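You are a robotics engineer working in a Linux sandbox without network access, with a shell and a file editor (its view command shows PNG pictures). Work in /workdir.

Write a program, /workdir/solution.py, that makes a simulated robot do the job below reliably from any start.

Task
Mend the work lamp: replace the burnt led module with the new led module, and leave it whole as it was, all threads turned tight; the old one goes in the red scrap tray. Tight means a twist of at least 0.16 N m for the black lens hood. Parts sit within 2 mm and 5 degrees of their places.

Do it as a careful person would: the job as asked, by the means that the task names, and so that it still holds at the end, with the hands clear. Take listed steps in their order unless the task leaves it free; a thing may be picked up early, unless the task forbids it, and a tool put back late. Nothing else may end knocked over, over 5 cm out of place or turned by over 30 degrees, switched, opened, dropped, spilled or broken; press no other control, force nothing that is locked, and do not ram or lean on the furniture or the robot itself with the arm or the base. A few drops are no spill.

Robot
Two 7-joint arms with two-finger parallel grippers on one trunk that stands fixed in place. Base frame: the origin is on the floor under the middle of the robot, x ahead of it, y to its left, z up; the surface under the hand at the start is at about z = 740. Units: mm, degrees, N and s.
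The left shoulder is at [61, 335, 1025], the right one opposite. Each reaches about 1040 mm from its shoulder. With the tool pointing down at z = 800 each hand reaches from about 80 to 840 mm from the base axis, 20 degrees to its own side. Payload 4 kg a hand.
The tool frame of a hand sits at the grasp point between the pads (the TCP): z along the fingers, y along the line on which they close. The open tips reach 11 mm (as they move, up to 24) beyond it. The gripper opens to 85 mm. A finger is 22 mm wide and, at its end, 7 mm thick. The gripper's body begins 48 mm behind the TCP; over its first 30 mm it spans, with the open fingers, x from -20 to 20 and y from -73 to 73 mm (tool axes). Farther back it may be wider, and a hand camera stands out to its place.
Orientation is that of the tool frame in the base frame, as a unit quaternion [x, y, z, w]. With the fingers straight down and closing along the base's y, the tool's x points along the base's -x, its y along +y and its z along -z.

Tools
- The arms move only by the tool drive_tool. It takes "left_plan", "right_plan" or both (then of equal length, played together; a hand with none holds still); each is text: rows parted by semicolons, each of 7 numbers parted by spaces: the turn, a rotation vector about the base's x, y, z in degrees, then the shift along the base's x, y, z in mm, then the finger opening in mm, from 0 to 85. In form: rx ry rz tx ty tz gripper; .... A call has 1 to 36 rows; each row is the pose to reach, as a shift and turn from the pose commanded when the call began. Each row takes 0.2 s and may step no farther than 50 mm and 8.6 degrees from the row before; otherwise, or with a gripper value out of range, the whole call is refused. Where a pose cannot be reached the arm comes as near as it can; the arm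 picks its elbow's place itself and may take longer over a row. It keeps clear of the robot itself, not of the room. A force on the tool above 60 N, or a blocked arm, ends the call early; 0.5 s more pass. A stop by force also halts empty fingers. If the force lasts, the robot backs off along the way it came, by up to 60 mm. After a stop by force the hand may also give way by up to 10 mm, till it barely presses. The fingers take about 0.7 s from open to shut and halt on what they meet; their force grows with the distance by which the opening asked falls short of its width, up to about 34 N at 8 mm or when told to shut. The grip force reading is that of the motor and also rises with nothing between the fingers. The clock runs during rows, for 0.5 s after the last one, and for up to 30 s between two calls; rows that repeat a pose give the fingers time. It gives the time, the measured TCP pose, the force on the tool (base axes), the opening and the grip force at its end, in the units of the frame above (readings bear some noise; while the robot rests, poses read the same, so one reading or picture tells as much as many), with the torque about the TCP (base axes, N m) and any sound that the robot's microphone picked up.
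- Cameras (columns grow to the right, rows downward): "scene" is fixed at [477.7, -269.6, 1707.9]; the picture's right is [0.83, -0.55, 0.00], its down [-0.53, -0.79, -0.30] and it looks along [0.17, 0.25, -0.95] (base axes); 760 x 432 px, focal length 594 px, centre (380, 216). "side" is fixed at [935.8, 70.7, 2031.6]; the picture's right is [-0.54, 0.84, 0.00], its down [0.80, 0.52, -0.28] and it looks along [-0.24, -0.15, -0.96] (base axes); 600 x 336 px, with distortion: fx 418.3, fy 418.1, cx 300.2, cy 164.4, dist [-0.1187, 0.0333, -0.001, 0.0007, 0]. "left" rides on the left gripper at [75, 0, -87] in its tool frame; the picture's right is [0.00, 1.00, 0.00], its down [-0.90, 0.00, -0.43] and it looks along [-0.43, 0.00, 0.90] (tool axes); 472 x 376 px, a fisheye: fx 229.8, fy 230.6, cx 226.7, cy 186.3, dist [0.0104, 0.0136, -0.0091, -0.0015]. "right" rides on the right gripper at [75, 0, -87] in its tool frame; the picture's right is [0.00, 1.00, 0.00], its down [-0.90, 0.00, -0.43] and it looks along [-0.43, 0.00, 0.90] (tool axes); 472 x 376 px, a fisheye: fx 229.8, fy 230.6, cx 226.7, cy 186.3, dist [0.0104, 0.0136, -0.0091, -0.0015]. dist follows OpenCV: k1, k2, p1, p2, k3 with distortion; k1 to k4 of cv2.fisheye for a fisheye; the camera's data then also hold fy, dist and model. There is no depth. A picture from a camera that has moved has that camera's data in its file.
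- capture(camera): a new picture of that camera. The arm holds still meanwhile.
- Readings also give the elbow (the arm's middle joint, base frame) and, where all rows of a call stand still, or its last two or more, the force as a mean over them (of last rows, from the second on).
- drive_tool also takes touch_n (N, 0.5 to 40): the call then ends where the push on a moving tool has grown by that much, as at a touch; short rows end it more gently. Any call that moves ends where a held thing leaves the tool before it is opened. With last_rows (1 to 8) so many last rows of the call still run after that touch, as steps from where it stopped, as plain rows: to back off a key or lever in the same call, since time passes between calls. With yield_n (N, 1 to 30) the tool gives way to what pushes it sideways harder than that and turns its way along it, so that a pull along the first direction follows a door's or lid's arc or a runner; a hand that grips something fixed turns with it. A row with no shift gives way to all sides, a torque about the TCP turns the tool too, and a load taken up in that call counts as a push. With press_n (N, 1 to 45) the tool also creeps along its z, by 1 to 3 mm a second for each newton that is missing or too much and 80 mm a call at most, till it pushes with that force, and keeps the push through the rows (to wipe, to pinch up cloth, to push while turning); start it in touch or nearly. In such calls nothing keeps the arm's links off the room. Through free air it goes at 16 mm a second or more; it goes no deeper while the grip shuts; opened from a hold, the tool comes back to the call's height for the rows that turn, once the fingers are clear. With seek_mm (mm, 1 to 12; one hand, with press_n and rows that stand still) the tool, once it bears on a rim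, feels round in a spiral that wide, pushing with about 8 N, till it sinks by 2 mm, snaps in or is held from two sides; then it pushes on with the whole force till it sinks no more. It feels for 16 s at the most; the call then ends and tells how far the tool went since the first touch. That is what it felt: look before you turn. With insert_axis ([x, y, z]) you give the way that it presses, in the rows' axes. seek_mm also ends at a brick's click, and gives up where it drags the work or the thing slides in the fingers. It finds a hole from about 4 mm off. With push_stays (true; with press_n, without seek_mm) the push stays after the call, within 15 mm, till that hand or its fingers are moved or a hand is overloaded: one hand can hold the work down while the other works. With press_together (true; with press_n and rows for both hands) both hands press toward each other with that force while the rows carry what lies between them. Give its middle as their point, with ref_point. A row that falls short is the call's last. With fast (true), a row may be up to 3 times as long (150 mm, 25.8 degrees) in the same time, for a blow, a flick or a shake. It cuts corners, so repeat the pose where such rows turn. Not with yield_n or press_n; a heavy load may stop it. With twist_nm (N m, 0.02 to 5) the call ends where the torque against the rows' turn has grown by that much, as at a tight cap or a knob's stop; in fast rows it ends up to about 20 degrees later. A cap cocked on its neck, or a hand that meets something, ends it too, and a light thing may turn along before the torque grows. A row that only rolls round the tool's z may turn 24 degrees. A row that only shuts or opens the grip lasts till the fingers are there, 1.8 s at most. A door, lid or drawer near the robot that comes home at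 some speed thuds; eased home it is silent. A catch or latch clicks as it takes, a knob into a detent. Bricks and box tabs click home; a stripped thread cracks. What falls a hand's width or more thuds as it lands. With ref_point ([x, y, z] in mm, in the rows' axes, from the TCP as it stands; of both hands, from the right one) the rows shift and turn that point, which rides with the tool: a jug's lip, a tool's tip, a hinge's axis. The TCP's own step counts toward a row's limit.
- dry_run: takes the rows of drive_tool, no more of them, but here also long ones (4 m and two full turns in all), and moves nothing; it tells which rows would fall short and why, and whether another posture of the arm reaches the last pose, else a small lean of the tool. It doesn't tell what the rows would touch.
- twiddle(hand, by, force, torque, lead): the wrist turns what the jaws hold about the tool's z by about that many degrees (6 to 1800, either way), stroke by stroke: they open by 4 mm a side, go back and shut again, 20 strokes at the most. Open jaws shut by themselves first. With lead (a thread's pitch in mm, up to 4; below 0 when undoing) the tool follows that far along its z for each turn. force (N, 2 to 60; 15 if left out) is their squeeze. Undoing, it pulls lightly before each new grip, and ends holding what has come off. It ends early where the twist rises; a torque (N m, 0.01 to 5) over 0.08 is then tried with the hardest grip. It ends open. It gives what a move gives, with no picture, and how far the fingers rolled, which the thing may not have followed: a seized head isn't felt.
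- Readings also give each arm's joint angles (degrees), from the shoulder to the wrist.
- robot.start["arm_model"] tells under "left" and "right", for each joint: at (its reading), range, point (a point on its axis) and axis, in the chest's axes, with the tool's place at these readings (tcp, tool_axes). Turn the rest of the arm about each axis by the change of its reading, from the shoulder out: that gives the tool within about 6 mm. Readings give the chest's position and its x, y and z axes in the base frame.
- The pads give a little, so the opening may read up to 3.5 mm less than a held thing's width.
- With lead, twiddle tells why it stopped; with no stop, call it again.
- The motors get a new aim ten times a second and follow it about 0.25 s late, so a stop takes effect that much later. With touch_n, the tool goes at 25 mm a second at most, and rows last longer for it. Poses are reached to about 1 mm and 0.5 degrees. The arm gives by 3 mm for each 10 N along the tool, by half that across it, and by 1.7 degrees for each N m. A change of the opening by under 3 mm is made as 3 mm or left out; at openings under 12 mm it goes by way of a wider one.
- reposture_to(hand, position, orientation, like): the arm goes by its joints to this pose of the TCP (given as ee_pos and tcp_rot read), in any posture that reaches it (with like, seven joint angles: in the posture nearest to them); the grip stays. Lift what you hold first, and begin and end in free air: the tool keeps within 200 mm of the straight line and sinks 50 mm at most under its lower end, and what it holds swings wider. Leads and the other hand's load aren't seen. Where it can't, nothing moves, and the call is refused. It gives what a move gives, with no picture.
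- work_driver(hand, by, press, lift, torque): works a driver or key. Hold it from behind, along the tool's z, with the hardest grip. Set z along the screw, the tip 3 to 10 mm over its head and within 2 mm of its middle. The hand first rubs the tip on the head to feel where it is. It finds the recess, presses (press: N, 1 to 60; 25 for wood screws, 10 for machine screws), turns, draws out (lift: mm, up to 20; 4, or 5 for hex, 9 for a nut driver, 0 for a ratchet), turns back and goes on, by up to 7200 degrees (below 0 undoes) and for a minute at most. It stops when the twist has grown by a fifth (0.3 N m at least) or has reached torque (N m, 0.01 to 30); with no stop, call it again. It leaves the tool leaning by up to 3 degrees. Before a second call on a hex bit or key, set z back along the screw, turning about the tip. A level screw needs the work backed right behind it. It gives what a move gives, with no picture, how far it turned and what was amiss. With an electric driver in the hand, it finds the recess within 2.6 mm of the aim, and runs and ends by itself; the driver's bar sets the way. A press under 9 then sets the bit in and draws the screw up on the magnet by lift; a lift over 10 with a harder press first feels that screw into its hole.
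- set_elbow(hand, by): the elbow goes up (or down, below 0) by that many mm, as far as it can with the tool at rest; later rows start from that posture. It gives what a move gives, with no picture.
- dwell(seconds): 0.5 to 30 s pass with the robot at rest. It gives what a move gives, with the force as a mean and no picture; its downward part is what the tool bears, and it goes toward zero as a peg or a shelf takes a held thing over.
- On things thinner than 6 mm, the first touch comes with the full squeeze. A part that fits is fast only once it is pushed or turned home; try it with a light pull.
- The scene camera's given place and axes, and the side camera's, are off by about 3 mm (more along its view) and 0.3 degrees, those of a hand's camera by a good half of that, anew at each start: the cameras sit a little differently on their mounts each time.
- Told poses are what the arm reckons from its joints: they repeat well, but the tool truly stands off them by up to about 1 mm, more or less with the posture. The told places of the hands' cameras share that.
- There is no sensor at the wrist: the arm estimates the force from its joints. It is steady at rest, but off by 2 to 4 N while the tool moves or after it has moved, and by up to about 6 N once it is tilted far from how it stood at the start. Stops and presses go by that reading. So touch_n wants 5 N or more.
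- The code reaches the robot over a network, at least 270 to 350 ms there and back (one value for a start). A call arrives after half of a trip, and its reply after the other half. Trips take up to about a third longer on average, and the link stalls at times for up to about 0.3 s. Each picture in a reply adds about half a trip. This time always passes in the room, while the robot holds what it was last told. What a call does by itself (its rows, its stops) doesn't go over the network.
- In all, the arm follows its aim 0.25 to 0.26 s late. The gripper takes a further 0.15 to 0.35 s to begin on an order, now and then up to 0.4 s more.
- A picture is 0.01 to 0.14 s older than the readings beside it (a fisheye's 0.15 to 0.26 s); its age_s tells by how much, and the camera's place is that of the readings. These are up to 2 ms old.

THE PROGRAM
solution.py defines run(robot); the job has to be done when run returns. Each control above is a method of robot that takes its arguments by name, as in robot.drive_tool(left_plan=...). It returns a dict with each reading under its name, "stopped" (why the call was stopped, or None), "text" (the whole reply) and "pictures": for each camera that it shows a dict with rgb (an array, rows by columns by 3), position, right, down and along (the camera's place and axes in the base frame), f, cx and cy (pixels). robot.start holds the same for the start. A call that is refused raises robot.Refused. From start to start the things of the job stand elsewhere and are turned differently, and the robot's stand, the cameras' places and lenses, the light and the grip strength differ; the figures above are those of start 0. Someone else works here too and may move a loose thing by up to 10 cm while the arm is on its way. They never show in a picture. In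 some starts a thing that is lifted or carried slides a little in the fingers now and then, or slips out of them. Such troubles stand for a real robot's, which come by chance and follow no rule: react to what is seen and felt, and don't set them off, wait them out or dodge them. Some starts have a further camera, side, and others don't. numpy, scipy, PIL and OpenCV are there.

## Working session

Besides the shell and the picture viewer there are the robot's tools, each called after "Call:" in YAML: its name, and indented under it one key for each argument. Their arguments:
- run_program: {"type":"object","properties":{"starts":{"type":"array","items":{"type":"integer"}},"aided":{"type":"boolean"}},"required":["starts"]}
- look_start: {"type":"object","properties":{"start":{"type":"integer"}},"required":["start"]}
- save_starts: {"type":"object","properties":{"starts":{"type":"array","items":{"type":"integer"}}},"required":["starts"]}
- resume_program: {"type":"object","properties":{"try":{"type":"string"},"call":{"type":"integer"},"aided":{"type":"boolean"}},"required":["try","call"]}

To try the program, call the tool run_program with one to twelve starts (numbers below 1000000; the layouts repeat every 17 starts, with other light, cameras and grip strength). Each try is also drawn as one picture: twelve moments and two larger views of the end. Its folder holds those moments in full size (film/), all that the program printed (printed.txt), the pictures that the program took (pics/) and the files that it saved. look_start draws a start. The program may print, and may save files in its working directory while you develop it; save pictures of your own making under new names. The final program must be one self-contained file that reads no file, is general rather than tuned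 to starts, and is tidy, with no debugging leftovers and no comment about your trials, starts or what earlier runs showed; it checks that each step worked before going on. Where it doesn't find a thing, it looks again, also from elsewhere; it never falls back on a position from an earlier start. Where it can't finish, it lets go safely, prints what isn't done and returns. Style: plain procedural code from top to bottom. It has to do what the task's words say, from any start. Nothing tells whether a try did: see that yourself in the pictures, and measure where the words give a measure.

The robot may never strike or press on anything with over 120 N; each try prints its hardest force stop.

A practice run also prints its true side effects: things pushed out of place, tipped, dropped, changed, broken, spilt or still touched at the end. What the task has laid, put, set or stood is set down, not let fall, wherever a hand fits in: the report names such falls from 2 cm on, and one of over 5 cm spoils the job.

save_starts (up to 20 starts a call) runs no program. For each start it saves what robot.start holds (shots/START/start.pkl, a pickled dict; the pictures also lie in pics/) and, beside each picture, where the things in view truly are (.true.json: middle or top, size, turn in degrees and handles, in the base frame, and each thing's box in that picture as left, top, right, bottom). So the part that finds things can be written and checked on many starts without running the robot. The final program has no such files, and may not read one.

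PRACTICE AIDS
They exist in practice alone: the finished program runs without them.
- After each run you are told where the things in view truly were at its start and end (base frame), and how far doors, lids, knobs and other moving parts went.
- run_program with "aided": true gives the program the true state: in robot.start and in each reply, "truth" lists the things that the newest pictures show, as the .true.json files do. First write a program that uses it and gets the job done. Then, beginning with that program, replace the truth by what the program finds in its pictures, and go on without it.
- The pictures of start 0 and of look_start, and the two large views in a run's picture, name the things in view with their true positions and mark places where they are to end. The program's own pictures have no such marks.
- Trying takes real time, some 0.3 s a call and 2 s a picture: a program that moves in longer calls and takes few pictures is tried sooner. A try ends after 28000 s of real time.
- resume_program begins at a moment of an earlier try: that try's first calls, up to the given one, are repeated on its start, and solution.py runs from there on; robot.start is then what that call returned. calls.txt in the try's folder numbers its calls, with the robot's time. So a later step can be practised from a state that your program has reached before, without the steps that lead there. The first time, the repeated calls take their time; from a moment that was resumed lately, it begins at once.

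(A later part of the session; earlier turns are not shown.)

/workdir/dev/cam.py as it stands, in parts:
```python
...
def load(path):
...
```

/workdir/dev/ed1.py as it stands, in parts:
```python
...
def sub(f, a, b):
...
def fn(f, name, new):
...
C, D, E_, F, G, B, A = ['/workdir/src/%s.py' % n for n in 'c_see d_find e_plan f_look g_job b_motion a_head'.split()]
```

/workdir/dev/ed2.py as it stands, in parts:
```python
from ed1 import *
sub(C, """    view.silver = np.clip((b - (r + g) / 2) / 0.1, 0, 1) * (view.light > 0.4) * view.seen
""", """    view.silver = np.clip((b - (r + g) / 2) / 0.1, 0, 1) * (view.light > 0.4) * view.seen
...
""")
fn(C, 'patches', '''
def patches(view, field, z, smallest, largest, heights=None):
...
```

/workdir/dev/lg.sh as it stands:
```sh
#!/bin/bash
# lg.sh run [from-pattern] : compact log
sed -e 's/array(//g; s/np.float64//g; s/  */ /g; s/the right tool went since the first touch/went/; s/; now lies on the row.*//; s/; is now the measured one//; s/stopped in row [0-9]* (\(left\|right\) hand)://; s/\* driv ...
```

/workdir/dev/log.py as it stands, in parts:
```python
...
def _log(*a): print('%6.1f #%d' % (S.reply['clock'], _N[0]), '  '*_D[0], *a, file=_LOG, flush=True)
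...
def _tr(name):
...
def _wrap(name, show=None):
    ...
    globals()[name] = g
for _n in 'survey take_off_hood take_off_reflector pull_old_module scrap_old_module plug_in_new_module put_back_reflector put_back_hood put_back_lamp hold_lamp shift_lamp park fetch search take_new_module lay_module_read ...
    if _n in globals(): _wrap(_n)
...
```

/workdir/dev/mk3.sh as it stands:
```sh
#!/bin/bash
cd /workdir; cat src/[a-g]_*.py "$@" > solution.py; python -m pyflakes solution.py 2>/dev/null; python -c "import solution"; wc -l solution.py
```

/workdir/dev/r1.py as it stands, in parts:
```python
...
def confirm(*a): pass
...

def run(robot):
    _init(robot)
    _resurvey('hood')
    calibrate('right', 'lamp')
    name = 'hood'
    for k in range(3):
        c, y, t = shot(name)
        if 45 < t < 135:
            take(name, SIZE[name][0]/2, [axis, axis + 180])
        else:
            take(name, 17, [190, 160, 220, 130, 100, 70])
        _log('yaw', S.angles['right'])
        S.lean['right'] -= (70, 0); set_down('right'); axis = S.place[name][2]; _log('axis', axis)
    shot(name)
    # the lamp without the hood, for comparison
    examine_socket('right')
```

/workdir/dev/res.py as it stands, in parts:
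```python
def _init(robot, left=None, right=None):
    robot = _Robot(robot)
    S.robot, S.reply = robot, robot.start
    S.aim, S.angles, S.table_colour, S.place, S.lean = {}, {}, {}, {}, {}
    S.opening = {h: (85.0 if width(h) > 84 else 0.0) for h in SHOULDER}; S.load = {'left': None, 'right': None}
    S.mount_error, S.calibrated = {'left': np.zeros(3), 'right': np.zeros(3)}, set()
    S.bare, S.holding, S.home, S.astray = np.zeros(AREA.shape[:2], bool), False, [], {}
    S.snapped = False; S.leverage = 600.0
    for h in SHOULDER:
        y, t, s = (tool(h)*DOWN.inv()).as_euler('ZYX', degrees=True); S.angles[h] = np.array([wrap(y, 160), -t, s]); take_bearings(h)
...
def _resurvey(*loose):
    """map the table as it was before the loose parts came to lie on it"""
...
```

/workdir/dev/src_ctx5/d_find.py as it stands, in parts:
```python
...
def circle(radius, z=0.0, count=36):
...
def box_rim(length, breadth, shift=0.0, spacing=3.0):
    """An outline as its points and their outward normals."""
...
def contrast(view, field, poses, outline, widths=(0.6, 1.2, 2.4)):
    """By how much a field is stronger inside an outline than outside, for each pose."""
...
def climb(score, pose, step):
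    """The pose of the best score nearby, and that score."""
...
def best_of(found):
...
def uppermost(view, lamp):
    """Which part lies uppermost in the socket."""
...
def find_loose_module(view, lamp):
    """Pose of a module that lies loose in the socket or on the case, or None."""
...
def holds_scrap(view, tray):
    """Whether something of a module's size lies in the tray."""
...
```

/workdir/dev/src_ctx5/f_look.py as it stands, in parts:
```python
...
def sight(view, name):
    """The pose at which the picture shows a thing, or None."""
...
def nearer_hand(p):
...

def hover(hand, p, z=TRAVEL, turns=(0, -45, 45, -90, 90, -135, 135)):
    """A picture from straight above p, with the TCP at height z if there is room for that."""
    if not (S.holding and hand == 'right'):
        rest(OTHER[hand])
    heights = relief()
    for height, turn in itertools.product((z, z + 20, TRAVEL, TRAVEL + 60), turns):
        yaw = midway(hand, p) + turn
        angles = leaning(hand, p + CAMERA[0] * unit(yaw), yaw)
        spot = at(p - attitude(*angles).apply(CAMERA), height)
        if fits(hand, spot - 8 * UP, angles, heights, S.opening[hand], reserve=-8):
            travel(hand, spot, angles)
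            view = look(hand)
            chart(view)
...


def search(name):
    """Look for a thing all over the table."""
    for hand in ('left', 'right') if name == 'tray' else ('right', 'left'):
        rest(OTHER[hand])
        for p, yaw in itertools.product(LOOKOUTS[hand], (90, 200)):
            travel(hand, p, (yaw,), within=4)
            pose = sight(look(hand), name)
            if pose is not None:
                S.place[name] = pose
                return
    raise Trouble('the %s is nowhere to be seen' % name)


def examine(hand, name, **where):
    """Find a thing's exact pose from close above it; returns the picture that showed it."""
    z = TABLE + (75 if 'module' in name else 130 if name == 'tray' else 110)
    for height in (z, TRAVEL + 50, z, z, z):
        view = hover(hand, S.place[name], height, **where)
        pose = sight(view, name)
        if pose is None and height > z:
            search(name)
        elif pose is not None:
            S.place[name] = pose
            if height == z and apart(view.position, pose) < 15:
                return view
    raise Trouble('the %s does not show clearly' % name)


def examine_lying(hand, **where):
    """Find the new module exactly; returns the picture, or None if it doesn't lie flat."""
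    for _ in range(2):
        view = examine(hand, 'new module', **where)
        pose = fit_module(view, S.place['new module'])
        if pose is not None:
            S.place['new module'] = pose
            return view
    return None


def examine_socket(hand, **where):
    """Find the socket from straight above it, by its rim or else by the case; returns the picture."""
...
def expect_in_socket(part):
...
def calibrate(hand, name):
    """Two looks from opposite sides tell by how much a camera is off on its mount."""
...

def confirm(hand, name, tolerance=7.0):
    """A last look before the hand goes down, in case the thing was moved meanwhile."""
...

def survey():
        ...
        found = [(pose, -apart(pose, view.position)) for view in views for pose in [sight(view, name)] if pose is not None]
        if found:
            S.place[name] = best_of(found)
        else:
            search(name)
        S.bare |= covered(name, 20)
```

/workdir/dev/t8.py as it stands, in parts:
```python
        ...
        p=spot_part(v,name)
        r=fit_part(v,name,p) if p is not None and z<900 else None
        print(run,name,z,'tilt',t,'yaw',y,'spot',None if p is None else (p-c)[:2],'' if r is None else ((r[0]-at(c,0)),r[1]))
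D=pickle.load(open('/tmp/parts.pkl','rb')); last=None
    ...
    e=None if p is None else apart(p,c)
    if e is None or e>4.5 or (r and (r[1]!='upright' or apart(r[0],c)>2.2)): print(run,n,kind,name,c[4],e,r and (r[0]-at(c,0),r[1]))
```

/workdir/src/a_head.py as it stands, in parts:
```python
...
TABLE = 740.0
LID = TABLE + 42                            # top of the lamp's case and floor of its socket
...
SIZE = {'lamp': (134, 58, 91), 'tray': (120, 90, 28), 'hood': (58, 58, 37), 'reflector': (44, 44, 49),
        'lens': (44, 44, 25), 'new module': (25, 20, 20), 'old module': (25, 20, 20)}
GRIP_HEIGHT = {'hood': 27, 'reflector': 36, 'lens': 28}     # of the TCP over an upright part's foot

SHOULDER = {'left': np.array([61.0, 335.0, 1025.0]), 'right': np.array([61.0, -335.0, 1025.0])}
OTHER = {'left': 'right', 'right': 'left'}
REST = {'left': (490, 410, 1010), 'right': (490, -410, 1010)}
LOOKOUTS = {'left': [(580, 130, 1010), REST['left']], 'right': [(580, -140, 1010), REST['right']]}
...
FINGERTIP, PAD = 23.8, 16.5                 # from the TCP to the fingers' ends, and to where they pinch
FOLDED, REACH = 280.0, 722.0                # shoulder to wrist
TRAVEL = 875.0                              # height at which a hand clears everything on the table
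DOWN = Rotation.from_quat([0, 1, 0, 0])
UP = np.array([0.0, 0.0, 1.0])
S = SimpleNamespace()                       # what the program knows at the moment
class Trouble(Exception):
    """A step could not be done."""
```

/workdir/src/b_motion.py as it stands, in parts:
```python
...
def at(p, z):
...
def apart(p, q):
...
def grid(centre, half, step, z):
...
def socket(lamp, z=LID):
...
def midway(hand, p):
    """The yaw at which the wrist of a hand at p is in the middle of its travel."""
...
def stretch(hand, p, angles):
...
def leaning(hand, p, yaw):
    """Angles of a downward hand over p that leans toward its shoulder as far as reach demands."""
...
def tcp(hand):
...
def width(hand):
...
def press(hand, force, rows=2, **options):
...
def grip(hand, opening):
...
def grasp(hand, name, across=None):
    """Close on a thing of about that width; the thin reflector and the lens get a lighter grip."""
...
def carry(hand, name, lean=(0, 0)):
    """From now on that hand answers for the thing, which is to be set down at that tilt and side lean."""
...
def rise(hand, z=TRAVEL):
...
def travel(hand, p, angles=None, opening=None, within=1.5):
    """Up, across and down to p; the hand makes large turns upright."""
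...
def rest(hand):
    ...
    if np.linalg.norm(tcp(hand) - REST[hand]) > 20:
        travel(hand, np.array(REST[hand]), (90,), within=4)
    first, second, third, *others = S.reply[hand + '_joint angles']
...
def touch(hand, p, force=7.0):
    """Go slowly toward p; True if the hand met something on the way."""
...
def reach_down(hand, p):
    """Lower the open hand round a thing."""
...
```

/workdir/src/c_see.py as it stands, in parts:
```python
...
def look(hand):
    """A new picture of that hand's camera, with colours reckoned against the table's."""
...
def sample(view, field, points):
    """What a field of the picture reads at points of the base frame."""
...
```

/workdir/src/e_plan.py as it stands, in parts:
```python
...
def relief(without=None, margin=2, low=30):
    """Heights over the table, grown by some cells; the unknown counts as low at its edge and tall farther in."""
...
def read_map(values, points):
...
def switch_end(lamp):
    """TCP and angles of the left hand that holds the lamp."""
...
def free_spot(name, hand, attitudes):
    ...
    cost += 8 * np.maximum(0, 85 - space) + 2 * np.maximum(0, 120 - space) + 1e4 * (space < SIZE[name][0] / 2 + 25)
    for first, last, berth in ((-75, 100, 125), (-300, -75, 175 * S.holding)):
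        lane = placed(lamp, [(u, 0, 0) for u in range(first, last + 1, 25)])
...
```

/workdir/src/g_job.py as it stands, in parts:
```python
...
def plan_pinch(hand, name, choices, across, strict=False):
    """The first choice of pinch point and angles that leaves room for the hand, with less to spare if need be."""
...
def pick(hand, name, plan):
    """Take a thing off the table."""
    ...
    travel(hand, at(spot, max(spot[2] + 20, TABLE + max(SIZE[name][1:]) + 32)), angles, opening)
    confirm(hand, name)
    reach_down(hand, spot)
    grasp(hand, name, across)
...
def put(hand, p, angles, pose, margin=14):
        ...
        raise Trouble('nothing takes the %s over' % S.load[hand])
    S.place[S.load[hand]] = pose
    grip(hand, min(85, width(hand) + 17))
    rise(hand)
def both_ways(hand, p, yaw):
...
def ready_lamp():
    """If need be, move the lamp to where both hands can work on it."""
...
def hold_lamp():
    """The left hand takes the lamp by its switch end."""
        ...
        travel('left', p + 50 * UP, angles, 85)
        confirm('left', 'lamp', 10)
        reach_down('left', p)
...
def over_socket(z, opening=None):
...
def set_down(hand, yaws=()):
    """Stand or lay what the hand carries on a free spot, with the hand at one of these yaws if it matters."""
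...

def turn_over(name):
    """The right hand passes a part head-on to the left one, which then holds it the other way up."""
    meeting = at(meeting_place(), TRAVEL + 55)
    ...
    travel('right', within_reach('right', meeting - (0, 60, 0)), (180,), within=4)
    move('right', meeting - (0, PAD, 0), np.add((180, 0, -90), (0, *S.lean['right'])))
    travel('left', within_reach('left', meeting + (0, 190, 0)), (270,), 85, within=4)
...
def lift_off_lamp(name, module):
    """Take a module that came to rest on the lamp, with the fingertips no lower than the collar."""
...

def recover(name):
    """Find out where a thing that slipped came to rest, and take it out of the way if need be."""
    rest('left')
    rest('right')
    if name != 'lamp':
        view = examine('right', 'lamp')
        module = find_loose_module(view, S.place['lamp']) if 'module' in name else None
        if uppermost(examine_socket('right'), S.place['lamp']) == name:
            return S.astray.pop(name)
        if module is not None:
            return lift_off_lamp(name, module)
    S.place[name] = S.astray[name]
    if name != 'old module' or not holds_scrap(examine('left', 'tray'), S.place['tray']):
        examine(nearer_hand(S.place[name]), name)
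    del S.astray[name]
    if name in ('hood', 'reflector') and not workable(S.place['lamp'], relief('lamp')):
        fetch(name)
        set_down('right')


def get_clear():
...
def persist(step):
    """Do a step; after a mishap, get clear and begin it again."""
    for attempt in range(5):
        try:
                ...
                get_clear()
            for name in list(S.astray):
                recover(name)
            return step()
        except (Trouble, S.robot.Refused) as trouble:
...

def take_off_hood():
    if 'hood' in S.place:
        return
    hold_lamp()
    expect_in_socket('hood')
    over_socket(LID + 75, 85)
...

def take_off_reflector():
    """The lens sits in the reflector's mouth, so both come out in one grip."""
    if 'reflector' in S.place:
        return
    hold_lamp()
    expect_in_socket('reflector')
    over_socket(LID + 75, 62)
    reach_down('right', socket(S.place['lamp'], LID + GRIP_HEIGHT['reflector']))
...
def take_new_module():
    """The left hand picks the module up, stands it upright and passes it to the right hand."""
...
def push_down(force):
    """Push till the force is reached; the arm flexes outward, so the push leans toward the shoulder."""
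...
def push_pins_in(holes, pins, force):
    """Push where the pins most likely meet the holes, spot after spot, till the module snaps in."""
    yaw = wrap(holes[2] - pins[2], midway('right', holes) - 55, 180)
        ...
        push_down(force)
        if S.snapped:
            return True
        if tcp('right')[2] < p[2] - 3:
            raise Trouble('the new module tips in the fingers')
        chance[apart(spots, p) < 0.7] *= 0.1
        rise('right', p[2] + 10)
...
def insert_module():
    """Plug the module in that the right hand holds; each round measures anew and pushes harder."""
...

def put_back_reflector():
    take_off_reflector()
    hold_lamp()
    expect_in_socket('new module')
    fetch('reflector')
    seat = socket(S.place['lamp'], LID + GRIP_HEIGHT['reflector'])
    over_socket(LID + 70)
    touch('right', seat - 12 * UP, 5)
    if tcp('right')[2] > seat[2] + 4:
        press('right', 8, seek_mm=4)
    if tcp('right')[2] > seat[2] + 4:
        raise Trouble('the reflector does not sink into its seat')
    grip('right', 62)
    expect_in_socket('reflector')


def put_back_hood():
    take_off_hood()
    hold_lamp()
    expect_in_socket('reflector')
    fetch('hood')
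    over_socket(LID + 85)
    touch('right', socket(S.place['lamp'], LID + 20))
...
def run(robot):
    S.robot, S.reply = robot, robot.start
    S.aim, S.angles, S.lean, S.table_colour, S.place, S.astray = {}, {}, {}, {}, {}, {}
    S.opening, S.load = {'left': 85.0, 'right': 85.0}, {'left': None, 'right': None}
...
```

```bash
cd /workdir/dev; python - <<'EOF'
s=open('ed2.py').read()
i=s.index("fn(C, 'patches'")
open('ed2.py','w').write("from ed1 import *\n"+s[i:].replace("fn(C, 'patches'","fn(D, 'patches'"))
EOF
python ed2.py; python t8.py
```

```text
045_start8 hood survey [[1.0, 2.0], None, None, [-3.0, 9.0], [-3.0, -7.0], [-7.0, 6.0]]
045_start8 reflector survey [None, None, [-164.0, 176.0], None, None, None]
045_start8 lens survey [[-1.0, -1.0], None, None, [-2.0, -1.0], [-1.0, -3.0], [-3.0, -1.0]]
045_start8 reflector 925.0 tilt 90 yaw 142.0 spot [-0.28  1.27] 
045_start8 reflector 850.0 tilt 90 yaw 142.0 spot [-0.96  0.5 ] (array([ 0.01,  0.97, 53.03]), 'on its side')
045_start8 lens 925.0 tilt 175 yaw 117.0 spot [1.2  1.49] 
045_start8 lens 850.0 tilt 175 yaw 117.0 spot [1.09 1.27] (array([0.56, 1.24, 0.  ]), 'upside down')
045_start8 lens 925.0 tilt 0 yaw -77.0 spot [1.62 2.02] 
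045_start8 lens 850.0 tilt 0 yaw -77.0 spot [1.28 2.13] (array([1.18, 2.  , 0.  ]), 'upside down')
045_start8 reflector 925.0 tilt 90 yaw 142.0 spot [-0.3   1.07] 
045_start8 reflector 850.0 tilt 90 yaw 142.0 spot [-0.93  0.73] (array([ 0.57,  1.07, 50.78]), 'on its side')
047_start8 hood survey [[1.0, 2.0], None, None, [-3.0, 8.0], [-2.0, -5.0], [-10.0, 3.0]]
047_start8 reflector survey [None, None, [-164.0, 174.0], None, None, None]
047_start8 lens survey [[-1.0, -1.0], None, None, [-2.0, -1.0], [-2.0, -3.0], [-3.0, -1.0]]
047_start8 reflector 925.0 tilt 90 yaw 142.0 spot [-0.55  0.8 ] 
047_start8 reflector 850.0 tilt 90 yaw 142.0 spot [-0.89  1.1 ] (array([ 0.36,  0.98, 51.39]), 'on its side')
047_start8 reflector 925.0 tilt 180 yaw 132.0 spot [2.52 0.9 ] 
047_start8 reflector 850.0 tilt 180 yaw 132.0 spot [2.9  1.19] (array([1.74, 0.69, 0.  ]), 'upside down')
047_start8 reflector 925.0 tilt 90 yaw 99.0 spot [ 1.66 -0.31] 
047_start8 reflector 850.0 tilt 90 yaw 99.0 spot [2.43 0.02] (array([ 0.71, -0.1 ,  5.49]), 'on its side')
047_start8 reflector 925.0 tilt 0 yaw 71.0 spot [1.59 0.44] 
047_start8 reflector 850.0 tilt 0 yaw 71.0 spot [2.61 0.61] (array([1.11, 0.39, 0.  ]), 'upright, without lens')
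048_start12 hood survey [[301.0, -55.0], None, [-34.0, 209.0], [1.0, 220.0], [-5.0, -5.0], [-6.0, -7.0]]
048_start12 hood 925.0 tilt 180 yaw -175.0 spot [0.7  0.15] 
048_start12 hood 850.0 tilt 180 yaw -175.0 spot [ 0.56 -0.55] (array([ 0.68, -0.17,  0.  ]), 'upside down')
048_start12 hood 925.0 tilt 90 yaw -179.0 spot [ 0.4 -0.1] 
048_start12 hood 850.0 tilt 90 yaw -179.0 spot [ 0.49 -1.11] (array([ 0.62, -1.  , 90.19]), 'on its side')
048_start12 hood 925.0 tilt 0 yaw 93.0 spot [0.75 0.01] 
048_start12 hood 850.0 tilt 0 yaw 93.0 spot [ 0.4  -0.74] (array([ 0.31, -0.49,  0.  ]), 'upright')
033_start4 243 examine reflector 0.0 2.0954751143298593 (array([3.1 , 0.65, 0.  ]), 'upright')
033_start5 259 confirm hood 0.0 7.695825370285383 None
034_start5 320 confirm hood 0.0 7.60744504671866 None
037_start2 515 confirm hood 0.0 6.771920731739772 None
037_start2 568 confirm hood 0.0 6.7802367009979125 None
038_start17 272 examine reflector 0.0 3.5019960647541786 (array([ 3.77, -2.04,  0.  ]), 'upside down')
038_start17 297 examine hood 0.0 1.0607293460451106 (array([ 2.13, -1.08,  0.  ]), 'upright')
038_start20 236 examine reflector 0.0 2.3512123353650094 (array([-1.33,  2.78,  0.  ]), 'upright')
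038_start20 269 confirm hood 0.0 5.064875595216746 None
038_start21 264 examine reflector 0.0 3.6175746023523505 (array([3.01, 0.49, 0.  ]), 'upright')
038_start21 268 confirm reflector 0.0 4.606755808992351 None
038_start21 290 examine hood 0.0 3.6414158368789384 (array([2.85, 1.58, 0.  ]), 'upright')
038_start23 295 confirm hood 0.0 6.148977356342478 None
038_start27 265 confirm hood 0.0 6.236087290795479 None
038_start30 413 confirm hood 0.0 6.489015499913936 None
041_start24 403 examine hood 0.0 2.7545180936117433 (array([-1.44, -1.78,  0.  ]), 'upright')
041_start24 407 confirm hood 0.0 5.040039827465512 None
041_start24 428 examine hood 0.0 2.064900319307283 (array([-1.88, -1.42,  0.  ]), 'upright')
041_start24 456 examine hood 0.0 2.3846819327157442 (array([-2.12, -1.12,  0.  ]), 'upright')
041_start24 460 confirm hood 0.0 5.378762177067331 None
041_start25 487 confirm hood 0.0 5.024735662924822 None
041_start26 301 examine reflector 0.0 4.378499658279888 (array([4.49, 0.39, 0.  ]), 'upright')
041_start26 328 examine hood 0.0 1.9296945325575454 (array([3.01, 0.52, 0.  ]), 'upright')
041_start28 405 examine reflector 0.0 2.4697858407982953 (array([0.05, 2.6 , 0.  ]), 'upright')
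041_start28 439 confirm hood 0.0 6.320802299293922 None
044_start12 275 confirm hood 0.0 5.571327892131798 None
044_start2 311 confirm hood 0.0 6.2068020515566555 None
044_start31 269 examine reflector 0.0 2.6626139881544675 (array([-1.05, -2.47,  0.  ]), 'upright')
044_start31 298 examine hood 0.0 3.8354611808113197 (array([-1.53, -3.11,  0.  ]), 'upright')
044_start31 302 confirm hood 0.0 5.723983936615263 None
044_start5 300 confirm hood 0.0 8.214749260114102 None
```

```bash
cd /workdir/dev; cat > ed2.py <<'EOF'
from ed1 import *
sub(D, """    for share in () if heights is None else np.arange(0, 0.4, 0.05):
        ray = ground + share * (view.position - ground)
        shown &= ray[..., 2] > TABLE + read_map(heights, ray)
""", """    for height in () if heights is None else range(1, 100, 12):
        ray = ground + (view.position - ground) * (TABLE + height - z) / (view.position[2] - z)
        shown &= read_map(heights, ray) < height
""")
sub(D, "{'hood': 22, 'reflector': 33, 'lens': 12}", "{'hood': 30, 'reflector': 33, 'lens': 12}")
sub(D, "relief(name, 0, 40))", "relief(name, 0))")
fn(D, 'fit_part', '''
def fit_part(view, name, p):
    """Exact pose of the hood, the reflector or the lens and which way up it is, seen from straight above."""
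    field = view.black if name == 'hood' else view.silver

    def fit(rim, z, yaws=(0,)):
        def score(poses):
            return contrast(view, field, poses, (rim[0] + z * UP, rim[1]))

        poses = np.vstack([grid(p, 8, 2, yaw).reshape(-1, 3) for yaw in yaws])
        return climb(score, poses[np.argmax(score(poses))], (1, 1, 4 * (len(yaws) > 1)))

    def ring(values, radius):
        return np.median(sample(view, values, at(pose, top) + circle(radius)))

    top = TABLE + (12 if name == 'lens' else LENGTH[name])
    pose, clearness = fit((circle(SIZE[name][0] / 2), circle(1.0)), top)
    if name == 'lens':
        return pose, clearness, 'upside down' if ring(view.silver, 14) > 0.55 else 'upright'
    if name == 'hood':
        lying = fit(box_rim(40, 59), TABLE + 35, range(0, 180, 15))
        overturned = ring(view.light, 23) < 0.37
    else:
        lying = fit(box_rim(30, 30), TABLE + 40, streaks(view, at(p, TABLE + 42), 12)[:1])
        overturned = ring(view.light, 18) > 0.85 * max(ring(view.light, 14), ring(view.light, 20))
    if lying[1] > clearness:
        return *lying, 'on its side'
    return pose, clearness, 'upside down' if overturned else 'upright'
''')
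EOF
python ed2.py; sed -i "s/((r\[0\]-at(c,0)),r\[1\])/((r[0]-at(c,0)),round(r[1],2),r[2])/; s/r\[1\]!='upright' or apart(r\[0\],c)>2.2/r[2]!='upright' or r[1]<0.6 or apart(r[0],c)>3/; s/r and (r\[0\]-at(c,0),r\[1\])/r and (r[0]-at(c,0),r[1:])/" t8.py; python t8.py
```

```text
045_start8 hood survey [[1.0, -1.0], None, None, [0.0, 12.0], [1.0, 2.0], [-3.0, 14.0]]
045_start8 reflector survey [[-2.0, -11.0], None, None, None, [-1.0, -2.0], [-3.0, -0.0]]
045_start8 lens survey [[0.0, 1.0], None, None, [-2.0, -1.0], [-1.0, -3.0], [-3.0, -1.0]]
045_start8 reflector 925.0 tilt 90 yaw 142.0 spot [-0.28  1.27] 
045_start8 reflector 850.0 tilt 90 yaw 142.0 spot [-0.96  0.5 ] (array([ 0.41,  0.6 , 53.03]), 0.55, 'on its side')
045_start8 lens 925.0 tilt 175 yaw 117.0 spot [1.2  1.49] 
045_start8 lens 850.0 tilt 175 yaw 117.0 spot [1.09 1.27] (array([0.94, 0.96, 0.  ]), 0.42, 'upside down')
045_start8 lens 925.0 tilt 0 yaw -77.0 spot [1.62 2.02] 
045_start8 lens 850.0 tilt 0 yaw -77.0 spot [1.28 2.13] (array([1.34, 1.88, 0.  ]), 0.32, 'upright')
045_start8 reflector 925.0 tilt 90 yaw 142.0 spot [-0.3   1.07] 
045_start8 reflector 850.0 tilt 90 yaw 142.0 spot [-0.93  0.73] (array([ 0.51,  0.67, 50.78]), 0.53, 'on its side')
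047_start8 hood survey [[2.0, -2.0], None, None, [-0.0, 11.0], [2.0, 3.0], [-5.0, 11.0]]
047_start8 reflector survey [[-1.0, -12.0], None, None, None, [-2.0, -2.0], [-3.0, -0.0]]
047_start8 lens survey [[-0.0, 0.0], None, None, [-2.0, -1.0], [-2.0, -3.0], [-3.0, -1.0]]
047_start8 reflector 925.0 tilt 90 yaw 142.0 spot [-0.55  0.8 ] 
047_start8 reflector 850.0 tilt 90 yaw 142.0 spot [-0.89  1.1 ] (array([ 0.55,  0.79, 51.39]), 0.56, 'on its side')
047_start8 reflector 925.0 tilt 180 yaw 132.0 spot [2.52 0.9 ] 
047_start8 reflector 850.0 tilt 180 yaw 132.0 spot [2.9  1.19] (array([1.99, 0.94, 0.  ]), 0.67, 'upside down')
047_start8 reflector 925.0 tilt 90 yaw 99.0 spot [ 1.66 -0.31] 
047_start8 reflector 850.0 tilt 90 yaw 99.0 spot [2.43 0.02] (array([1.02, 0.02, 5.49]), 0.7, 'on its side')
047_start8 reflector 925.0 tilt 0 yaw 71.0 spot [1.59 0.44] 
047_start8 reflector 850.0 tilt 0 yaw 71.0 spot [2.61 0.61] (array([1.04, 0.36, 0.  ]), 0.57, 'upright')
048_start12 hood survey [None, None, None, [4.0, -2.0], [9.0, 4.0], [7.0, 2.0]]
048_start12 hood 925.0 tilt 180 yaw -175.0 spot [ 0.88 -0.15] 
048_start12 hood 850.0 tilt 180 yaw -175.0 spot [ 0.57 -0.37] (array([ 0.57, -0.05,  0.  ]), 0.83, 'upside down')
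048_start12 hood 925.0 tilt 90 yaw -179.0 spot [ 0.43 -0.13] 
048_start12 hood 850.0 tilt 90 yaw -179.0 spot [ 0.18 -0.88] (array([ 0.29, -1.05, 90.94]), 0.59, 'on its side')
048_start12 hood 925.0 tilt 0 yaw 93.0 spot [ 0.63 -0.14] 
048_start12 hood 850.0 tilt 0 yaw 93.0 spot [ 0.33 -0.47] (array([ 0.17, -0.29,  0.  ]), 0.73, 'upright')
033_start1 217 examine reflector 0.0 0.8196443377997915 (array([0.89, 0.22, 0.  ]), (0.5678244233131409, 'upright'))
033_start1 240 examine hood 0.0 1.4088123040348182 (array([-0.8 , -0.56,  0.  ]), (0.5513917803764343, 'upright'))
033_start4 243 examine reflector 0.0 2.0954751143298593 (array([0.95, 0.05, 0.  ]), (0.4223141074180603, 'upright'))
033_start5 232 examine reflector 0.0 0.4465671466819324 (array([-0.86,  0.49,  0.  ]), (0.4816148579120636, 'upright'))
034_start5 290 examine reflector 0.0 0.7446440658677691 (array([-1.35, -0.55,  0.  ]), (0.4819028973579407, 'upright'))
037_start2 486 examine reflector 0.0 0.8365123833718205 (array([-1.69, -0.67,  0.  ]), (0.4652121365070343, 'upright'))
037_start2 511 examine hood 0.0 2.1080773353321973 (array([-1.14, -1.15,  0.  ]), (0.5626075267791748, 'upright'))
037_start2 536 examine hood 0.0 2.4867464152845753 (array([-0.86, -1.75,  0.  ]), (0.5914272665977478, 'upright'))
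037_start2 564 examine hood 0.0 2.49243476529485 (array([-0.22, -1.89,  0.  ]), (0.5757164359092712, 'upright'))
038_start17 272 examine reflector 0.0 3.5019960647541786 (array([ 1.96, -1.85,  0.  ]), (0.421896368265152, 'upright'))
038_start20 236 examine reflector 0.0 2.3512123353650094 (array([-1.27,  2.75,  0.  ]), (0.4818284511566162, 'upright'))
038_start20 265 examine hood 0.0 3.547218713759727 (array([-1.86,  1.83,  0.  ]), (0.57668137550354, 'upright'))
038_start21 264 examine reflector 0.0 3.6175746023523505 (array([3.42, 0.58, 0.  ]), (0.556765615940094, 'upright'))
038_start21 268 confirm reflector 0.0 4.606755808992351 None
038_start21 290 examine hood 0.0 3.1171405556727234 (array([2.99, 1.3 , 0.  ]), (0.5891667008399963, 'upright'))
038_start23 268 examine reflector 0.0 0.2705215010853949 (array([-0.5 ,  1.21,  0.  ]), (0.4212420880794525, 'upright'))
038_start27 233 examine reflector 0.0 0.20435002759019583 (array([-1.27,  0.15,  0.  ]), (0.4222915768623352, 'upright'))
038_start30 379 examine reflector 0.0 0.7315043205722904 (array([-0.21,  0.86,  0.  ]), (0.5141375660896301, 'upright'))
038_start30 409 examine hood 0.0 1.322918570716438 (array([-0.6 , -0.59,  0.  ]), (0.5924406051635742, 'upright'))
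041_start24 375 examine reflector 0.0 1.0228127188561982 (array([-0.09, -1.45,  0.  ]), (0.5362548232078552, 'upright'))
041_start24 403 examine hood 0.0 2.1910598850625274 (array([-1.17, -1.08,  0.  ]), (0.4725520610809326, 'upright'))
041_start24 428 examine hood 0.0 2.322966282529101 (array([-1.31,  0.71,  0.  ]), (0.45646989345550537, 'upright'))
041_start24 456 examine hood 0.0 2.172469255119786 (array([-1.51, -0.52,  0.  ]), (0.5048868656158447, 'upright'))
041_start25 483 examine hood 0.0 1.891179094749598 (array([-1.71,  0.46,  0.  ]), (0.45099732279777527, 'upright'))
041_start26 301 examine reflector 0.0 4.378499658279888 (array([4.02, 1.17, 0.  ]), (0.5136899352073669, 'upright'))
041_start26 328 examine hood 0.0 1.8751850594045134 (array([3.  , 0.28, 0.  ]), (0.6475443840026855, 'upright'))
041_start28 405 examine reflector 0.0 2.4697858407982953 (array([-0.36,  2.44,  0.  ]), (0.4314401149749756, 'upright'))
044_start12 246 examine reflector 0.0 1.1219594749658717 (array([ 1.98, -0.3 ,  0.  ]), (0.4489404857158661, 'upright'))
044_start2 281 examine reflector 0.0 0.800731155173189 (array([-1.  , -0.61,  0.  ]), (0.48245060443878174, 'upright'))
044_start2 307 examine hood 0.0 1.142409022934743 (array([-0.66, -1.16,  0.  ]), (0.5717806816101074, 'upright'))
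044_start31 269 examine reflector 0.0 2.6626139881544675 (array([-0.86, -2.65,  0.  ]), (0.5742994546890259, 'upright'))
044_start31 298 examine hood 0.0 3.8284935040883563 (array([-1.65, -2.5 ,  0.  ]), (0.4873912036418915, 'upright'))
044_start5 266 examine reflector 0.0 0.7718854324595575 (array([-0.64, -0.38,  0.  ]), (0.46275100111961365, 'upright'))
```

```bash
cd /workdir/dev; cat > ed2.py <<'EOF'
from ed1 import *
sub(D, "fit((circle(SIZE[name][0] / 2), circle(1.0)), top)", "fit((circle(27.8 if name == 'hood' else 22), circle(1.0)), top)")
sub(D, "-apart(patch.mean(0), S.place[name]))", "-apart(patch.mean(0), view.position))")
sub(A, "GRIP_HEIGHT = {'hood': 27, 'reflector': 36, 'lens': 28}     # of the TCP over an upright part's foot\n",
       "GRIP_HEIGHT = {'hood': 27, 'reflector': 36, 'lens': 28}     # of the TCP over an upright part's foot\n"
       "FOOT = {'reflector': LID, 'lens': LID + 24}                 # where they stand in the lamp\n")
sub(B, "travel(hand, np.array(REST[hand]), (90,), within=4)", "travel(hand, np.array(REST[hand]), (90,), None if S.load[hand] else 85, within=4)")
sub(E_, "(-300, -75, 175 * S.holding)", "(-300, -75, 175 * (name in LENGTH))")
fn(F, 'search', '''
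def search(name):
    """Look for a thing all over the table; yields each pose at which it seems to be."""
    for hand in ('left', 'right') if name == 'tray' else ('right', 'left'):
        for p, yaw in itertools.product(LOOKOUTS[hand], (90, 200)):
            rest(OTHER[hand])
            travel(hand, np.array(p), (yaw,), within=4)
            pose = sight(look(hand), name)
            if pose is not None:
                yield pose
    raise Trouble('the %s is nowhere to be seen' % name)
''')
fn(F, 'examine', '''
def examine(hand, name, **where):
    """Find a thing's exact pose from close above it; returns the picture that showed it."""
    close = height = TABLE + (75 if 'module' in name else 130 if name == 'tray' else 110)
    leads = search(name)
    for _ in range(14):
        view = hover(hand, S.place[name], height, **where)
        pose = sight(view, name)
        if pose is None and height == close:
            height = TRAVEL + 50
            continue
        S.place[name] = next(leads) if pose is None else pose
        if height == close and apart(view.position, pose) < 15:
            return view
        height = close
    raise Trouble('the %s does not show clearly' % name)


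def examine_part(hand, name):
    """Find the hood, the reflector or the lens exactly; returns which way up it is."""
    for turns in (TURNS, TURNS[::-1]):
        pose, clearness, way = fit_part(examine(hand, name, turns=turns), name, S.place[name])
        if clearness > 0.2:
            S.place[name] = pose
            return way
    raise Trouble('the %s does not show clearly' % name)
''')
sub(F, "def hover(hand, p, z=TRAVEL, turns=(0, -45, 45, -90, 90, -135, 135)):", "def hover(hand, p, z=TRAVEL, turns=TURNS):")
sub(A, "DOWN = Rot", "TURNS = (0, -45, 45, -90, 90, -135, 135)    # of a looking hand, from the middle of its wrist's travel\nDOWN = Rot")
sub(F, """        if found:
            S.place[name] = best_of(found)
        else:
            search(name)
""", """        S.place[name] = best_of(found) if found else next(search(name))
""")
sub(F, "def confirm(hand, name, tolerance=7.0):", "def confirm(hand, name, tolerance=10.0):")
sub(G, "confirm('left', 'lamp', 10)", "confirm('left', 'lamp')")
sub(G, "    confirm(hand, name)\n", "    confirm(hand, name, 14 if name in LENGTH else 7)\n")
sub(G, "    S.place[S.load[hand]] = pose\n", "    S.place[S.load[hand]] = S.parked[S.load[hand]] = pose\n")
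sub(G, "def turn_over(name):\n", "def turn_over(name):\n")
sub(G, "np.add((180, 0, -90), (0, *S.lean['right'])))", "(180, 0, -90))")
fn(G, 'fetch', '''
def plan_part(hand, name, way):
    """How to take the hood, the reflector or the lens off the table; a lying one by its ends if need be."""
    def plan(height, yaws, across):
        p = at(S.place[name], TABLE + height)
        return plan_pinch(hand, name, [(p, leaning(hand, p, yaw)) for yaw in yaws], across)

    pose, diameter = S.place[name], SIZE[name][0]
    if way == 'on its side':
        return (plan(diameter / 2, both_ways(hand, pose, pose[2]), diameter)
                or plan(diameter / 2, both_ways(hand, pose, pose[2] + 90), LENGTH[name]))
    yaws = midway(hand, pose) + np.array([-70, -92, -48, -115, -25, -3, 20, 42, 65])
    return plan(GRIP_HEIGHT[name] - PAD if way == 'upright' else 17.5, yaws, diameter)


def stand_up(name):
    """See to it that the hood, the reflector or the lens stands upright where it was last set down."""
    for _ in range(6):
        hand = nearer_hand(S.place[name])
        way = examine_part(hand, name)
        if way == 'upright' and name in S.parked and apart(S.place[name], S.parked[name]) < 30:
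            return
        rest(OTHER[hand])
        if 'lens' not in S.place:
            lens = sight(hover(hand, S.place[name], TRAVEL + 80), 'lens')
            if lens is not None:
                S.place['lens'] = S.astray['lens'] = lens
        pick(hand, name, plan_part(hand, name, way))
        if hand == 'right' and not S.lean[hand].any():
            if way == 'upside down':
                turn_over(name)
                hand = 'left'
            elif way == 'on its side' and width(hand) > SIZE[name][0] - 7:
                S.lean[hand] -= (70, 0)
        set_down(hand)
    raise Trouble('the %s does not stand upright' % name)


def fetch(name, uppermost_part):
    """The right hand takes up a parked part while the left one holds the lamp."""
    for _ in range(3):
        hold_lamp()
        expect_in_socket(uppermost_part)
        stand_up(name)
        if S.holding:
            return pick('right', name, plan_part('right', name, 'upright'))
    raise Trouble('the %s does not stay where it is put' % name)


def lift_out(name):
    """Take the reflector, with the lens in it, or the lens alone out of the lamp and park it."""
    over_socket(LID + 80, 62)
    reach_down('right', socket(S.place['lamp'], FOOT[name] + GRIP_HEIGHT[name]))
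    grasp('right', name)
    carry('right', name)
    set_down('right')


def set_in(name):
    """Lower the reflector or the lens into its seat in the lamp and let go."""
    seat = socket(S.place['lamp'], FOOT[name] + GRIP_HEIGHT[name])
    over_socket(seat[2] + 34)
    touch('right', seat - 12 * UP, 5)
    if tcp('right')[2] > seat[2] + 4:
        press('right', 8, seek_mm=4)
    if tcp('right')[2] > seat[2] + 4:
        raise Trouble('the %s does not sink into its seat' % name)
    grip('right', 62)


def feel_lens():
    """How far over the lid the shut fingers meet something above the reflector's mouth."""
    over_socket(LID + 92, 0)
    touch('right', socket(S.place['lamp'], LID + 28 + FINGERTIP), 6)
    height = tcp('right')[2] - FINGERTIP - LID
    rise('right')
    grip('right', 85)
    return height
''')
fn(G, 'recover', '''
def recover(name):
    """Find out where a thing that slipped came to rest, and take it out of the way if need be."""
    rest('left')
    rest('right')
    if name != 'lamp' and name not in S.place:
        view = examine('right', 'lamp')
        module = find_loose_module(view, S.place['lamp']) if 'module' in name else None
        seen = uppermost(examine_socket('right'), S.place['lamp'])
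        if seen == name or name == 'lens' and feel_lens() > 33:
            return S.astray.pop(name)
        if module is not None:
            return lift_off_lamp(name, module)
    S.place.setdefault(name, S.astray[name])
    if name in LENGTH:
        stand_up(name)
    elif name != 'old module' or not holds_scrap(examine('left', 'tray'), S.place['tray']):
        examine(nearer_hand(S.place[name]), name)
    S.astray.pop(name, None)
''')
sub(G, """            for name in list(S.astray):
                recover(name)
""", """            while S.astray:
                recover(list(S.astray)[-1])
""")
sub(G, "    for attempt in range(5):", "    for attempt in range(7):")
fn(G, 'take_off_reflector', '''
def take_off_reflector():
    if 'reflector' not in S.place:
        hold_lamp()
        expect_in_socket('reflector')
        lift_out('reflector')
''')
fn(G, 'put_back_reflector', '''
def put_back_reflector():
    take_off_reflector()
    fetch('reflector', 'new module')
    set_in('reflector')
    expect_in_socket('reflector')


def put_back_lens():
    """Feel whether the lens still sits in the reflector; if not, put it there."""
    for _ in range(3):
        hold_lamp()
        height = feel_lens()
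        if abs(height - SIZE['reflector'][2]) < 2.5:
            return
        if height > 33:
            lift_out('lens')
        S.place.setdefault('lens', socket(S.place['lamp'], 0))
        fetch('lens', 'reflector')
        set_in('lens')
    raise Trouble('the lens does not sit right')
''')
sub(G, """    take_off_hood()
    hold_lamp()
    expect_in_socket('reflector')
    fetch('hood')
""", """    take_off_hood()
    put_back_lens()
    fetch('hood', 'reflector')
""")
sub(G, """        if S.snapped:
            return True
        if tcp('right')[2] < p[2] - 3:
            raise Trouble('the new module tips in the fingers')
""", """        if S.snapped or tcp('right')[2] < p[2] - 3:
            return True
""")
sub(G, "till the module snaps in.", "till the module snaps in or gives way.")
fn(G, 'plug_in_new_module', '''
def check_new_module():
    if uppermost(examine_socket('right'), S.place['lamp']) != 'new module':
        S.astray['new module'] = socket(S.place['lamp'], 0)
        raise Trouble('the new module is not in its socket')


def plug_in_new_module():
    if 'new module' in S.place:
        examine('right', 'lamp')
        if stretch('left', *switch_end(S.place['lamp'])) > REACH:
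            ready_lamp()
        take_new_module()
        insert_module()
    check_new_module()
    over_socket(LID + 55, 0)
    push_down(30)
    seated = tcp('right')[2] < LID + 44.5
    rise('right')
    grip('right', 85)
    check_new_module()
    if not seated:
        over_socket(LID + 65, 36)
        reach_down('right', socket(S.place['lamp'], LID + 37))
        grasp('right', 'new module')
        carry('right', 'new module', (-60, 0))
        raise Trouble('the new module does not sit flat')
''')
sub(G, "S.aim, S.angles, S.lean, S.table_colour, S.place, S.astray = {}, {}, {}, {}, {}, {}", "S.aim, S.angles, S.lean, S.table_colour = {}, {}, {}, {}\n    S.place, S.parked, S.astray = {}, {}, {}")
sub('res.py', "S.snapped = False;", "S.snapped = False; S.parked = {};")
sub('log.py', "turn_over stand_up", "turn_over stand_up put_back_lens lift_out set_in")
sub('log.py', " fetch search ", " fetch ")
open('log.py','a').write("""_wrap('examine_part', lambda r, h, n: (r, S.place[n], 'true', _tr(n)))
_wrap('feel_lens', lambda r: r)
_search = search
def search(name):
    for p in _search(name):
        _log('search', name, p, 'true', _tr(name)); yield p
""")
s=open('r1.py').read()
open('r1.py','w').write('''
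def run(robot):
    _init(robot)
    _resurvey('hood', 'reflector', 'lens', 'new module')
    calibrate('right', 'lamp')
    S.parked['hood'] = S.place['hood']
    del S.place['lens'], S.place['reflector']
    S.astray['reflector'] = np.array([552., -179, 0])
    for step in (take_off_reflector, scrap_old_module, plug_in_new_module, put_back_reflector, put_back_hood, put_back_lamp):
        persist(step)
    _log('END', {n: _tr(n) for n in _NAMES})
''')
EOF
python ed2.py; cd ..; dev/mk3.sh dev/log.py dev/res.py dev/r1.py
```

```text
1619 solution.py
```

Call:
resume_program:
  try: "037_start8"
  call: 121
  aided: true

```text
start 8: the program ran to its end; ended at 1362 s after 480 calls; force stops 0; side effects: none; picture: runs/049_start8/film.png
truly, at the start (base frame, mm): yellow lamp body middle [564.0, -126.0, 765.0], turned -108.0 degrees; reflector middle [553.0, -159.0, 797.0], turned -108.0 degrees; lens middle [553.0, -159.0, 818.0], turned -108.0 degrees; new led module middle [670.0, -136.0, 750.0], turned -138.0 degrees; black lens hood middle [553.0, -159.0, 801.0], turned -108.0 degrees; burnt led module middle [553.0, -159.0, 788.0], turned -108.0 degrees; scrap tray top [718.0, 100.0, 744.0], turned -117.0 degrees; red scrap tray middle [718.0, 100.0, 754.0], turned -117.0 degrees
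truly, at the end (base frame, mm): yellow lamp body middle [568.0, -126.0, 765.0], turned -107.0 degrees; reflector middle [559.0, -159.0, 797.0], turned 103.0 degrees; lens middle [558.0, -159.0, 818.0], turned 147.0 degrees; new led module middle [559.0, -159.0, 788.0], turned 73.0 degrees; black lens hood middle [559.0, -159.0, 801.0], turned 7.0 degrees; burnt led module middle [734.0, 100.0, 754.0], turned 105.0 degrees; scrap tray top [718.0, 100.0, 744.0], turned -117.0 degrees
Trouble: the new module is no longer where it was.
```

```bash
cd /workdir && dev/lg.sh 049_start8 | grep -v -e examine_socket -e uppermost -e hold_lamp -e calibrate -e ' land ' | cut -c1-190 | awk '/take_off_reflector/&&!a{a=1;s=1} /put_back_reflector/{s=0} !s'
```

```text
 373.9 #19 recover reflector
 388.1 #25 examine right lamp -> ([ 567.6, -126.3, -107. ]), 'true', ([568, -126, 765], -107, 0))
 392.9 #29 stand_up reflector
 400.4 #37 examine right reflector -> ([ 555.2, -241.2, 0. ]), 'true', ([557, -242, 762], 142, 90))
 400.4 #37 examine_part right reflector -> ('on its side', [ 556.7, -241.2, 51.2]), 'true', ([557, -242, 762], 142, 90))
 409.4 #45 confirm right reflector 14 -> ('true', ([557, -242, 762], 142, 90))
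 415.0 #47 grasp right reflector 44 -> ([ 556.6, -240.9, 778.2]), 43.7, 21)
 415.0 #47 set_down right
 417.3 #48 held right reflector [ -1. 0.3 16. -89.2 90. ] at [ 556. -241. 875.]
 425.7 #51 {'touch_n': 6} right [ 545.8 -488. 767.7] F [-2.2, 2.1, -2.6] w 43.7 [" TOUCH
 435.2 #57 examine right reflector -> ([ 555.5, -480.2, 0. ]), 'true', ([555, -477, 761], 134, 160))
 435.2 #57 examine_part right reflector -> ('upside down', [ 551.6, -481.3, 0. ]), 'true', ([555, -477, 761], 134, 160))
 441.0 #61 confirm right reflector 14 -> ('true', ([555, -477, 761], 134, 160))
 446.9 #63 grasp right reflector 44 -> ([ 551.7, -480.9, 774.1]), 43.3, 21.3)
 446.9 #63 turn_over reflector
 446.9 #63 meeting_place -> [514. 68. 875.]
 449.0 #64 held right reflector [ 1.6 -0.1 19.4 40.6 180. ] at [ 552. -480. 875.]
 477.6 #73 grasp left reflector -> ([514.4, 88.8, 931. ]), 43.7, 21.8)
 480.9 #75 held left reflector [ 0.7 0.2 17.9 -90. 90. ] at [514. 88. 931.]
 488.1 #77 set_down left
 494.2 #79 held left reflector [ 0.7 -0.3 18.1 -130. 0. ] at [514. 258. 971.]
 501.1 #82 {'touch_n': 6} left [471.5 160.3 772.9] F [0.3, 0.4, 1.2] w 43.7 [" TOUCH
 516.9 #89 examine right reflector -> ([472.1, 162.4, 0. ]), 'true', ([472, 161, 755], 140, 0))
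 516.9 #89 examine_part right reflector -> ('upright', [471.9, 162.3, 0. ]), 'true', ([472, 161, 755], 140, 0))
 516.9 #89 recover lens
 523.2 #91 stand_up lens
 527.9 #94 examine right lens -> ([ 491.2, -263.1, 0. ]), 'true', ([491, -264, 752], 117, 175))
 527.9 #94 examine_part right lens -> ('upside down', [ 490.8, -263.3, 0. ]), 'true', ([491, -264, 752], 117, 175))
 534.3 #98 confirm right lens 14 -> ('true', ([491, -264, 752], 117, 175))
 540.0 #100 grasp right lens 44 -> ([ 490.5, -263.2, 773.7]), 44.1, 21.4)
 540.0 #100 turn_over lens
 540.0 #100 meeting_place -> [550. 56. 875.]
 542.2 #101 held right lens [ 0.3 -1. 21.8 19.5 175. ] at [ 490. -263. 875.]
 565.9 #109 grasp left lens -> ([550.8, 77.1, 929.8]), 42.2, 17.1)
 569.9 #111 held left lens [ 0.1 -1.6 16.3 -84. 89. ] at [551. 75. 930.]
 576.9 #113 set_down left
 582.7 #115 held left lens [ 0.6 -2. 16.3 -109. 7. ] at [551. 246. 970.]
 593.8 #119 {'touch_n': 6} left [ 436.2 -140.1 771. ] F [1.2, 0.9, 2] w 42.2 [" TOUCH
 608.7 #126 examine right lens -> ([ 436.5, -139.4, 0. ]), 'true', ([436, -140, 752], 160, 0))
 608.7 #126 examine_part right lens -> ('upright', [ 436.6, -139.5, 0. ]), 'true', ([436, -140, 752], 160, 0))
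1029.3 #358 put_back_reflector
1029.3 #358 take_off_reflector
1029.3 #358 fetch reflector new module
1034.2 #362 examine right lamp -> ([ 572.1, -128.3, -99.8]), 'true', ([571, -128, 765], -100, 0))
1050.9 #371 confirm left lamp -> ('true', ([571, -128, 765], -100, 0))
1057.5 #373 grasp left lamp -> ([579.8, -79.6, 764.6]), 58.1, 35.5)
1063.7 #377 examine right lamp -> ([ 571.7, -128.2, -99.7]), 'true', ([571, -127, 765], -100, 0))
1068.6 #381 stand_up reflector
1073.8 #385 examine right reflector -> ([471.7, 162.2, 0. ]), 'true', ([472, 161, 755], 140, 0))
1073.8 #385 examine_part right reflector -> ('upright', [471.6, 162.2, 0. ]), 'true', ([472, 161, 755], 140, 0))
1079.4 #389 confirm right reflector 14 -> ('true', ([472, 161, 755], 140, 0))
1085.5 #391 grasp right reflector 44 -> ([472. , 161.9, 776.1]), 44.1, 20.8)
1085.5 #391 set_in reflector
1087.6 #392 held right reflector [ 0.7 -0.6 21. -20.4 0. ] at [471. 162. 876.]
1097.9 #397 {'touch_n': 5} right [ 566.5 -160.9 835.9] F [0.1, 3.4, 0.8] w 44.1 [" TOUCH
1107.2 #398 {'press_n': 8, 'seek_mm': 4} right [ 563.9 -163. 817.6] F [0.1, 0.8, 1.3] w 44.1 ['went: [-2.7, -2.3, -18.2]', ' it sank and bears again, or is held from two sides']
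1114.1 #403 put_back_hood
1114.1 #403 take_off_hood
1114.1 #403 put_back_lens
1129.0 #412 feel_lens -> 27.300000000000068
1129.0 #412 fetch lens reflector
1133.0 #415 stand_up lens
1137.4 #419 examine right lens -> ([ 436.5, -139.8, 0. ]), 'true', ([436, -140, 752], 160, 0))
1137.4 #419 examine_part right lens -> ('upright', [ 436.7, -139.9, 0. ]), 'true', ([436, -140, 752], 160, 0))
1143.1 #423 confirm right lens 14 -> ('true', ([436, -140, 752], 160, 0))
1149.3 #425 grasp right lens 44 -> ([ 436.3, -140.1, 767.7]), 44.1, 21)
1149.3 #425 set_in lens
1151.4 #426 held right lens [ 0.4 0.3 15.4 22.6 0. ] at [ 437. -140. 875.]
1159.0 #430 {'touch_n': 5} right [ 564.8 -161.1 833.5] F [-0.3, 1.9, 3.1] w 44.1 [" TOUCH
1165.8 #434 {'touch_n': 6} right [ 565.3 -161.2 854.6] F [1, 1.2, 0.8] w 0.0 [" TOUCH
1169.1 #436 feel_lens -> 48.80000000000007
1169.1 #436 fetch hood reflector
1173.0 #439 stand_up hood
1177.5 #443 examine right hood -> ([ 466.5, -335. , 0. ]), 'true', ([466, -336, 758], -8, 0))
1177.5 #443 examine_part right hood -> ('upright', [ 466.3, -335.1, 0. ]), 'true', ([466, -336, 758], -8, 0))
1183.4 #447 confirm right hood 14 -> ('true', ([466, -336, 758], -8, 0))
1190.2 #449 grasp right hood 58 -> ([ 465.7, -335.5, 766.8]), 57.8, 35.3)
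1192.4 #450 held right hood [ 1.1 0.3 7.9 -118. 0. ] at [ 466. -335. 875.]
1201.6 #454 {'touch_n': 7.0} right [ 566.3 -158.9 816.8] F [0.4, 2.6, 0.8] w 57.8 [" TOUCH
1213.8 #455 {'press_n': 8, 'seek_mm': 3} right [ 563.4 -161.2 813.5] F [1.5, 3.7, 1] w 57.8 ['went: [-2.9, -2.4, -3.2]', ' it sank and bears again, or is held from two sides']
1280.0 #456 * twiddle {'hand': 'right', 'by': 900, 'force': 40, 'lead': 2, 'torque': 0.3} right [ 563.1 -161.7 811.3] F [1.4, 0.8, 2.2] w 71.4 ['fingers rolled: 850.0']
1319.4 #457 * twiddle {'hand': 'right', 'by': 900, 'force': 40, 'lead': 2, 'torque': 0.3} right [ 563.1 -161.5 811.7] F [-0.7, 1.3, 0.1] w 71.4 ['fingers rolled: 218.0', 'stopped: the twist 
1322.4 #459 put_back_lamp
1329.9 #462 shift_lamp [ 567.6 -126.4 -107. ]
1332.8 #465 examine right lamp -> ([ 570. , -128.7, -100.5]), 'true', ([570, -128, 765], -100, 0))
1339.1 #469 confirm right lamp 7 -> ('true', ([570, -128, 765], -100, 0))
1347.8 #472 grasp right lamp 58 -> ([ 573.6, -112.7, 778.6]), 58.1, 35.4)
1348.9 #473 held right lamp [-16.1 0.6 13.3 -0.5 0. ] at [ 574. -113. 783.]
1352.7 #476 {'touch_n': 6} right [ 572.8 -110.7 778.5] F [0.6, -0.8, -3.3] w 58.1 [" TOUCH
1361.8 #480 END {'lamp': ([568, -126, 765], -107, 0), 'tray': ([718, 100, 754], -117, 0), 'hood': ([559, -159, 801], 7, 0), 'reflector': ([559, -159, 797], 103, 0), 'new module': ([559, -159
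```

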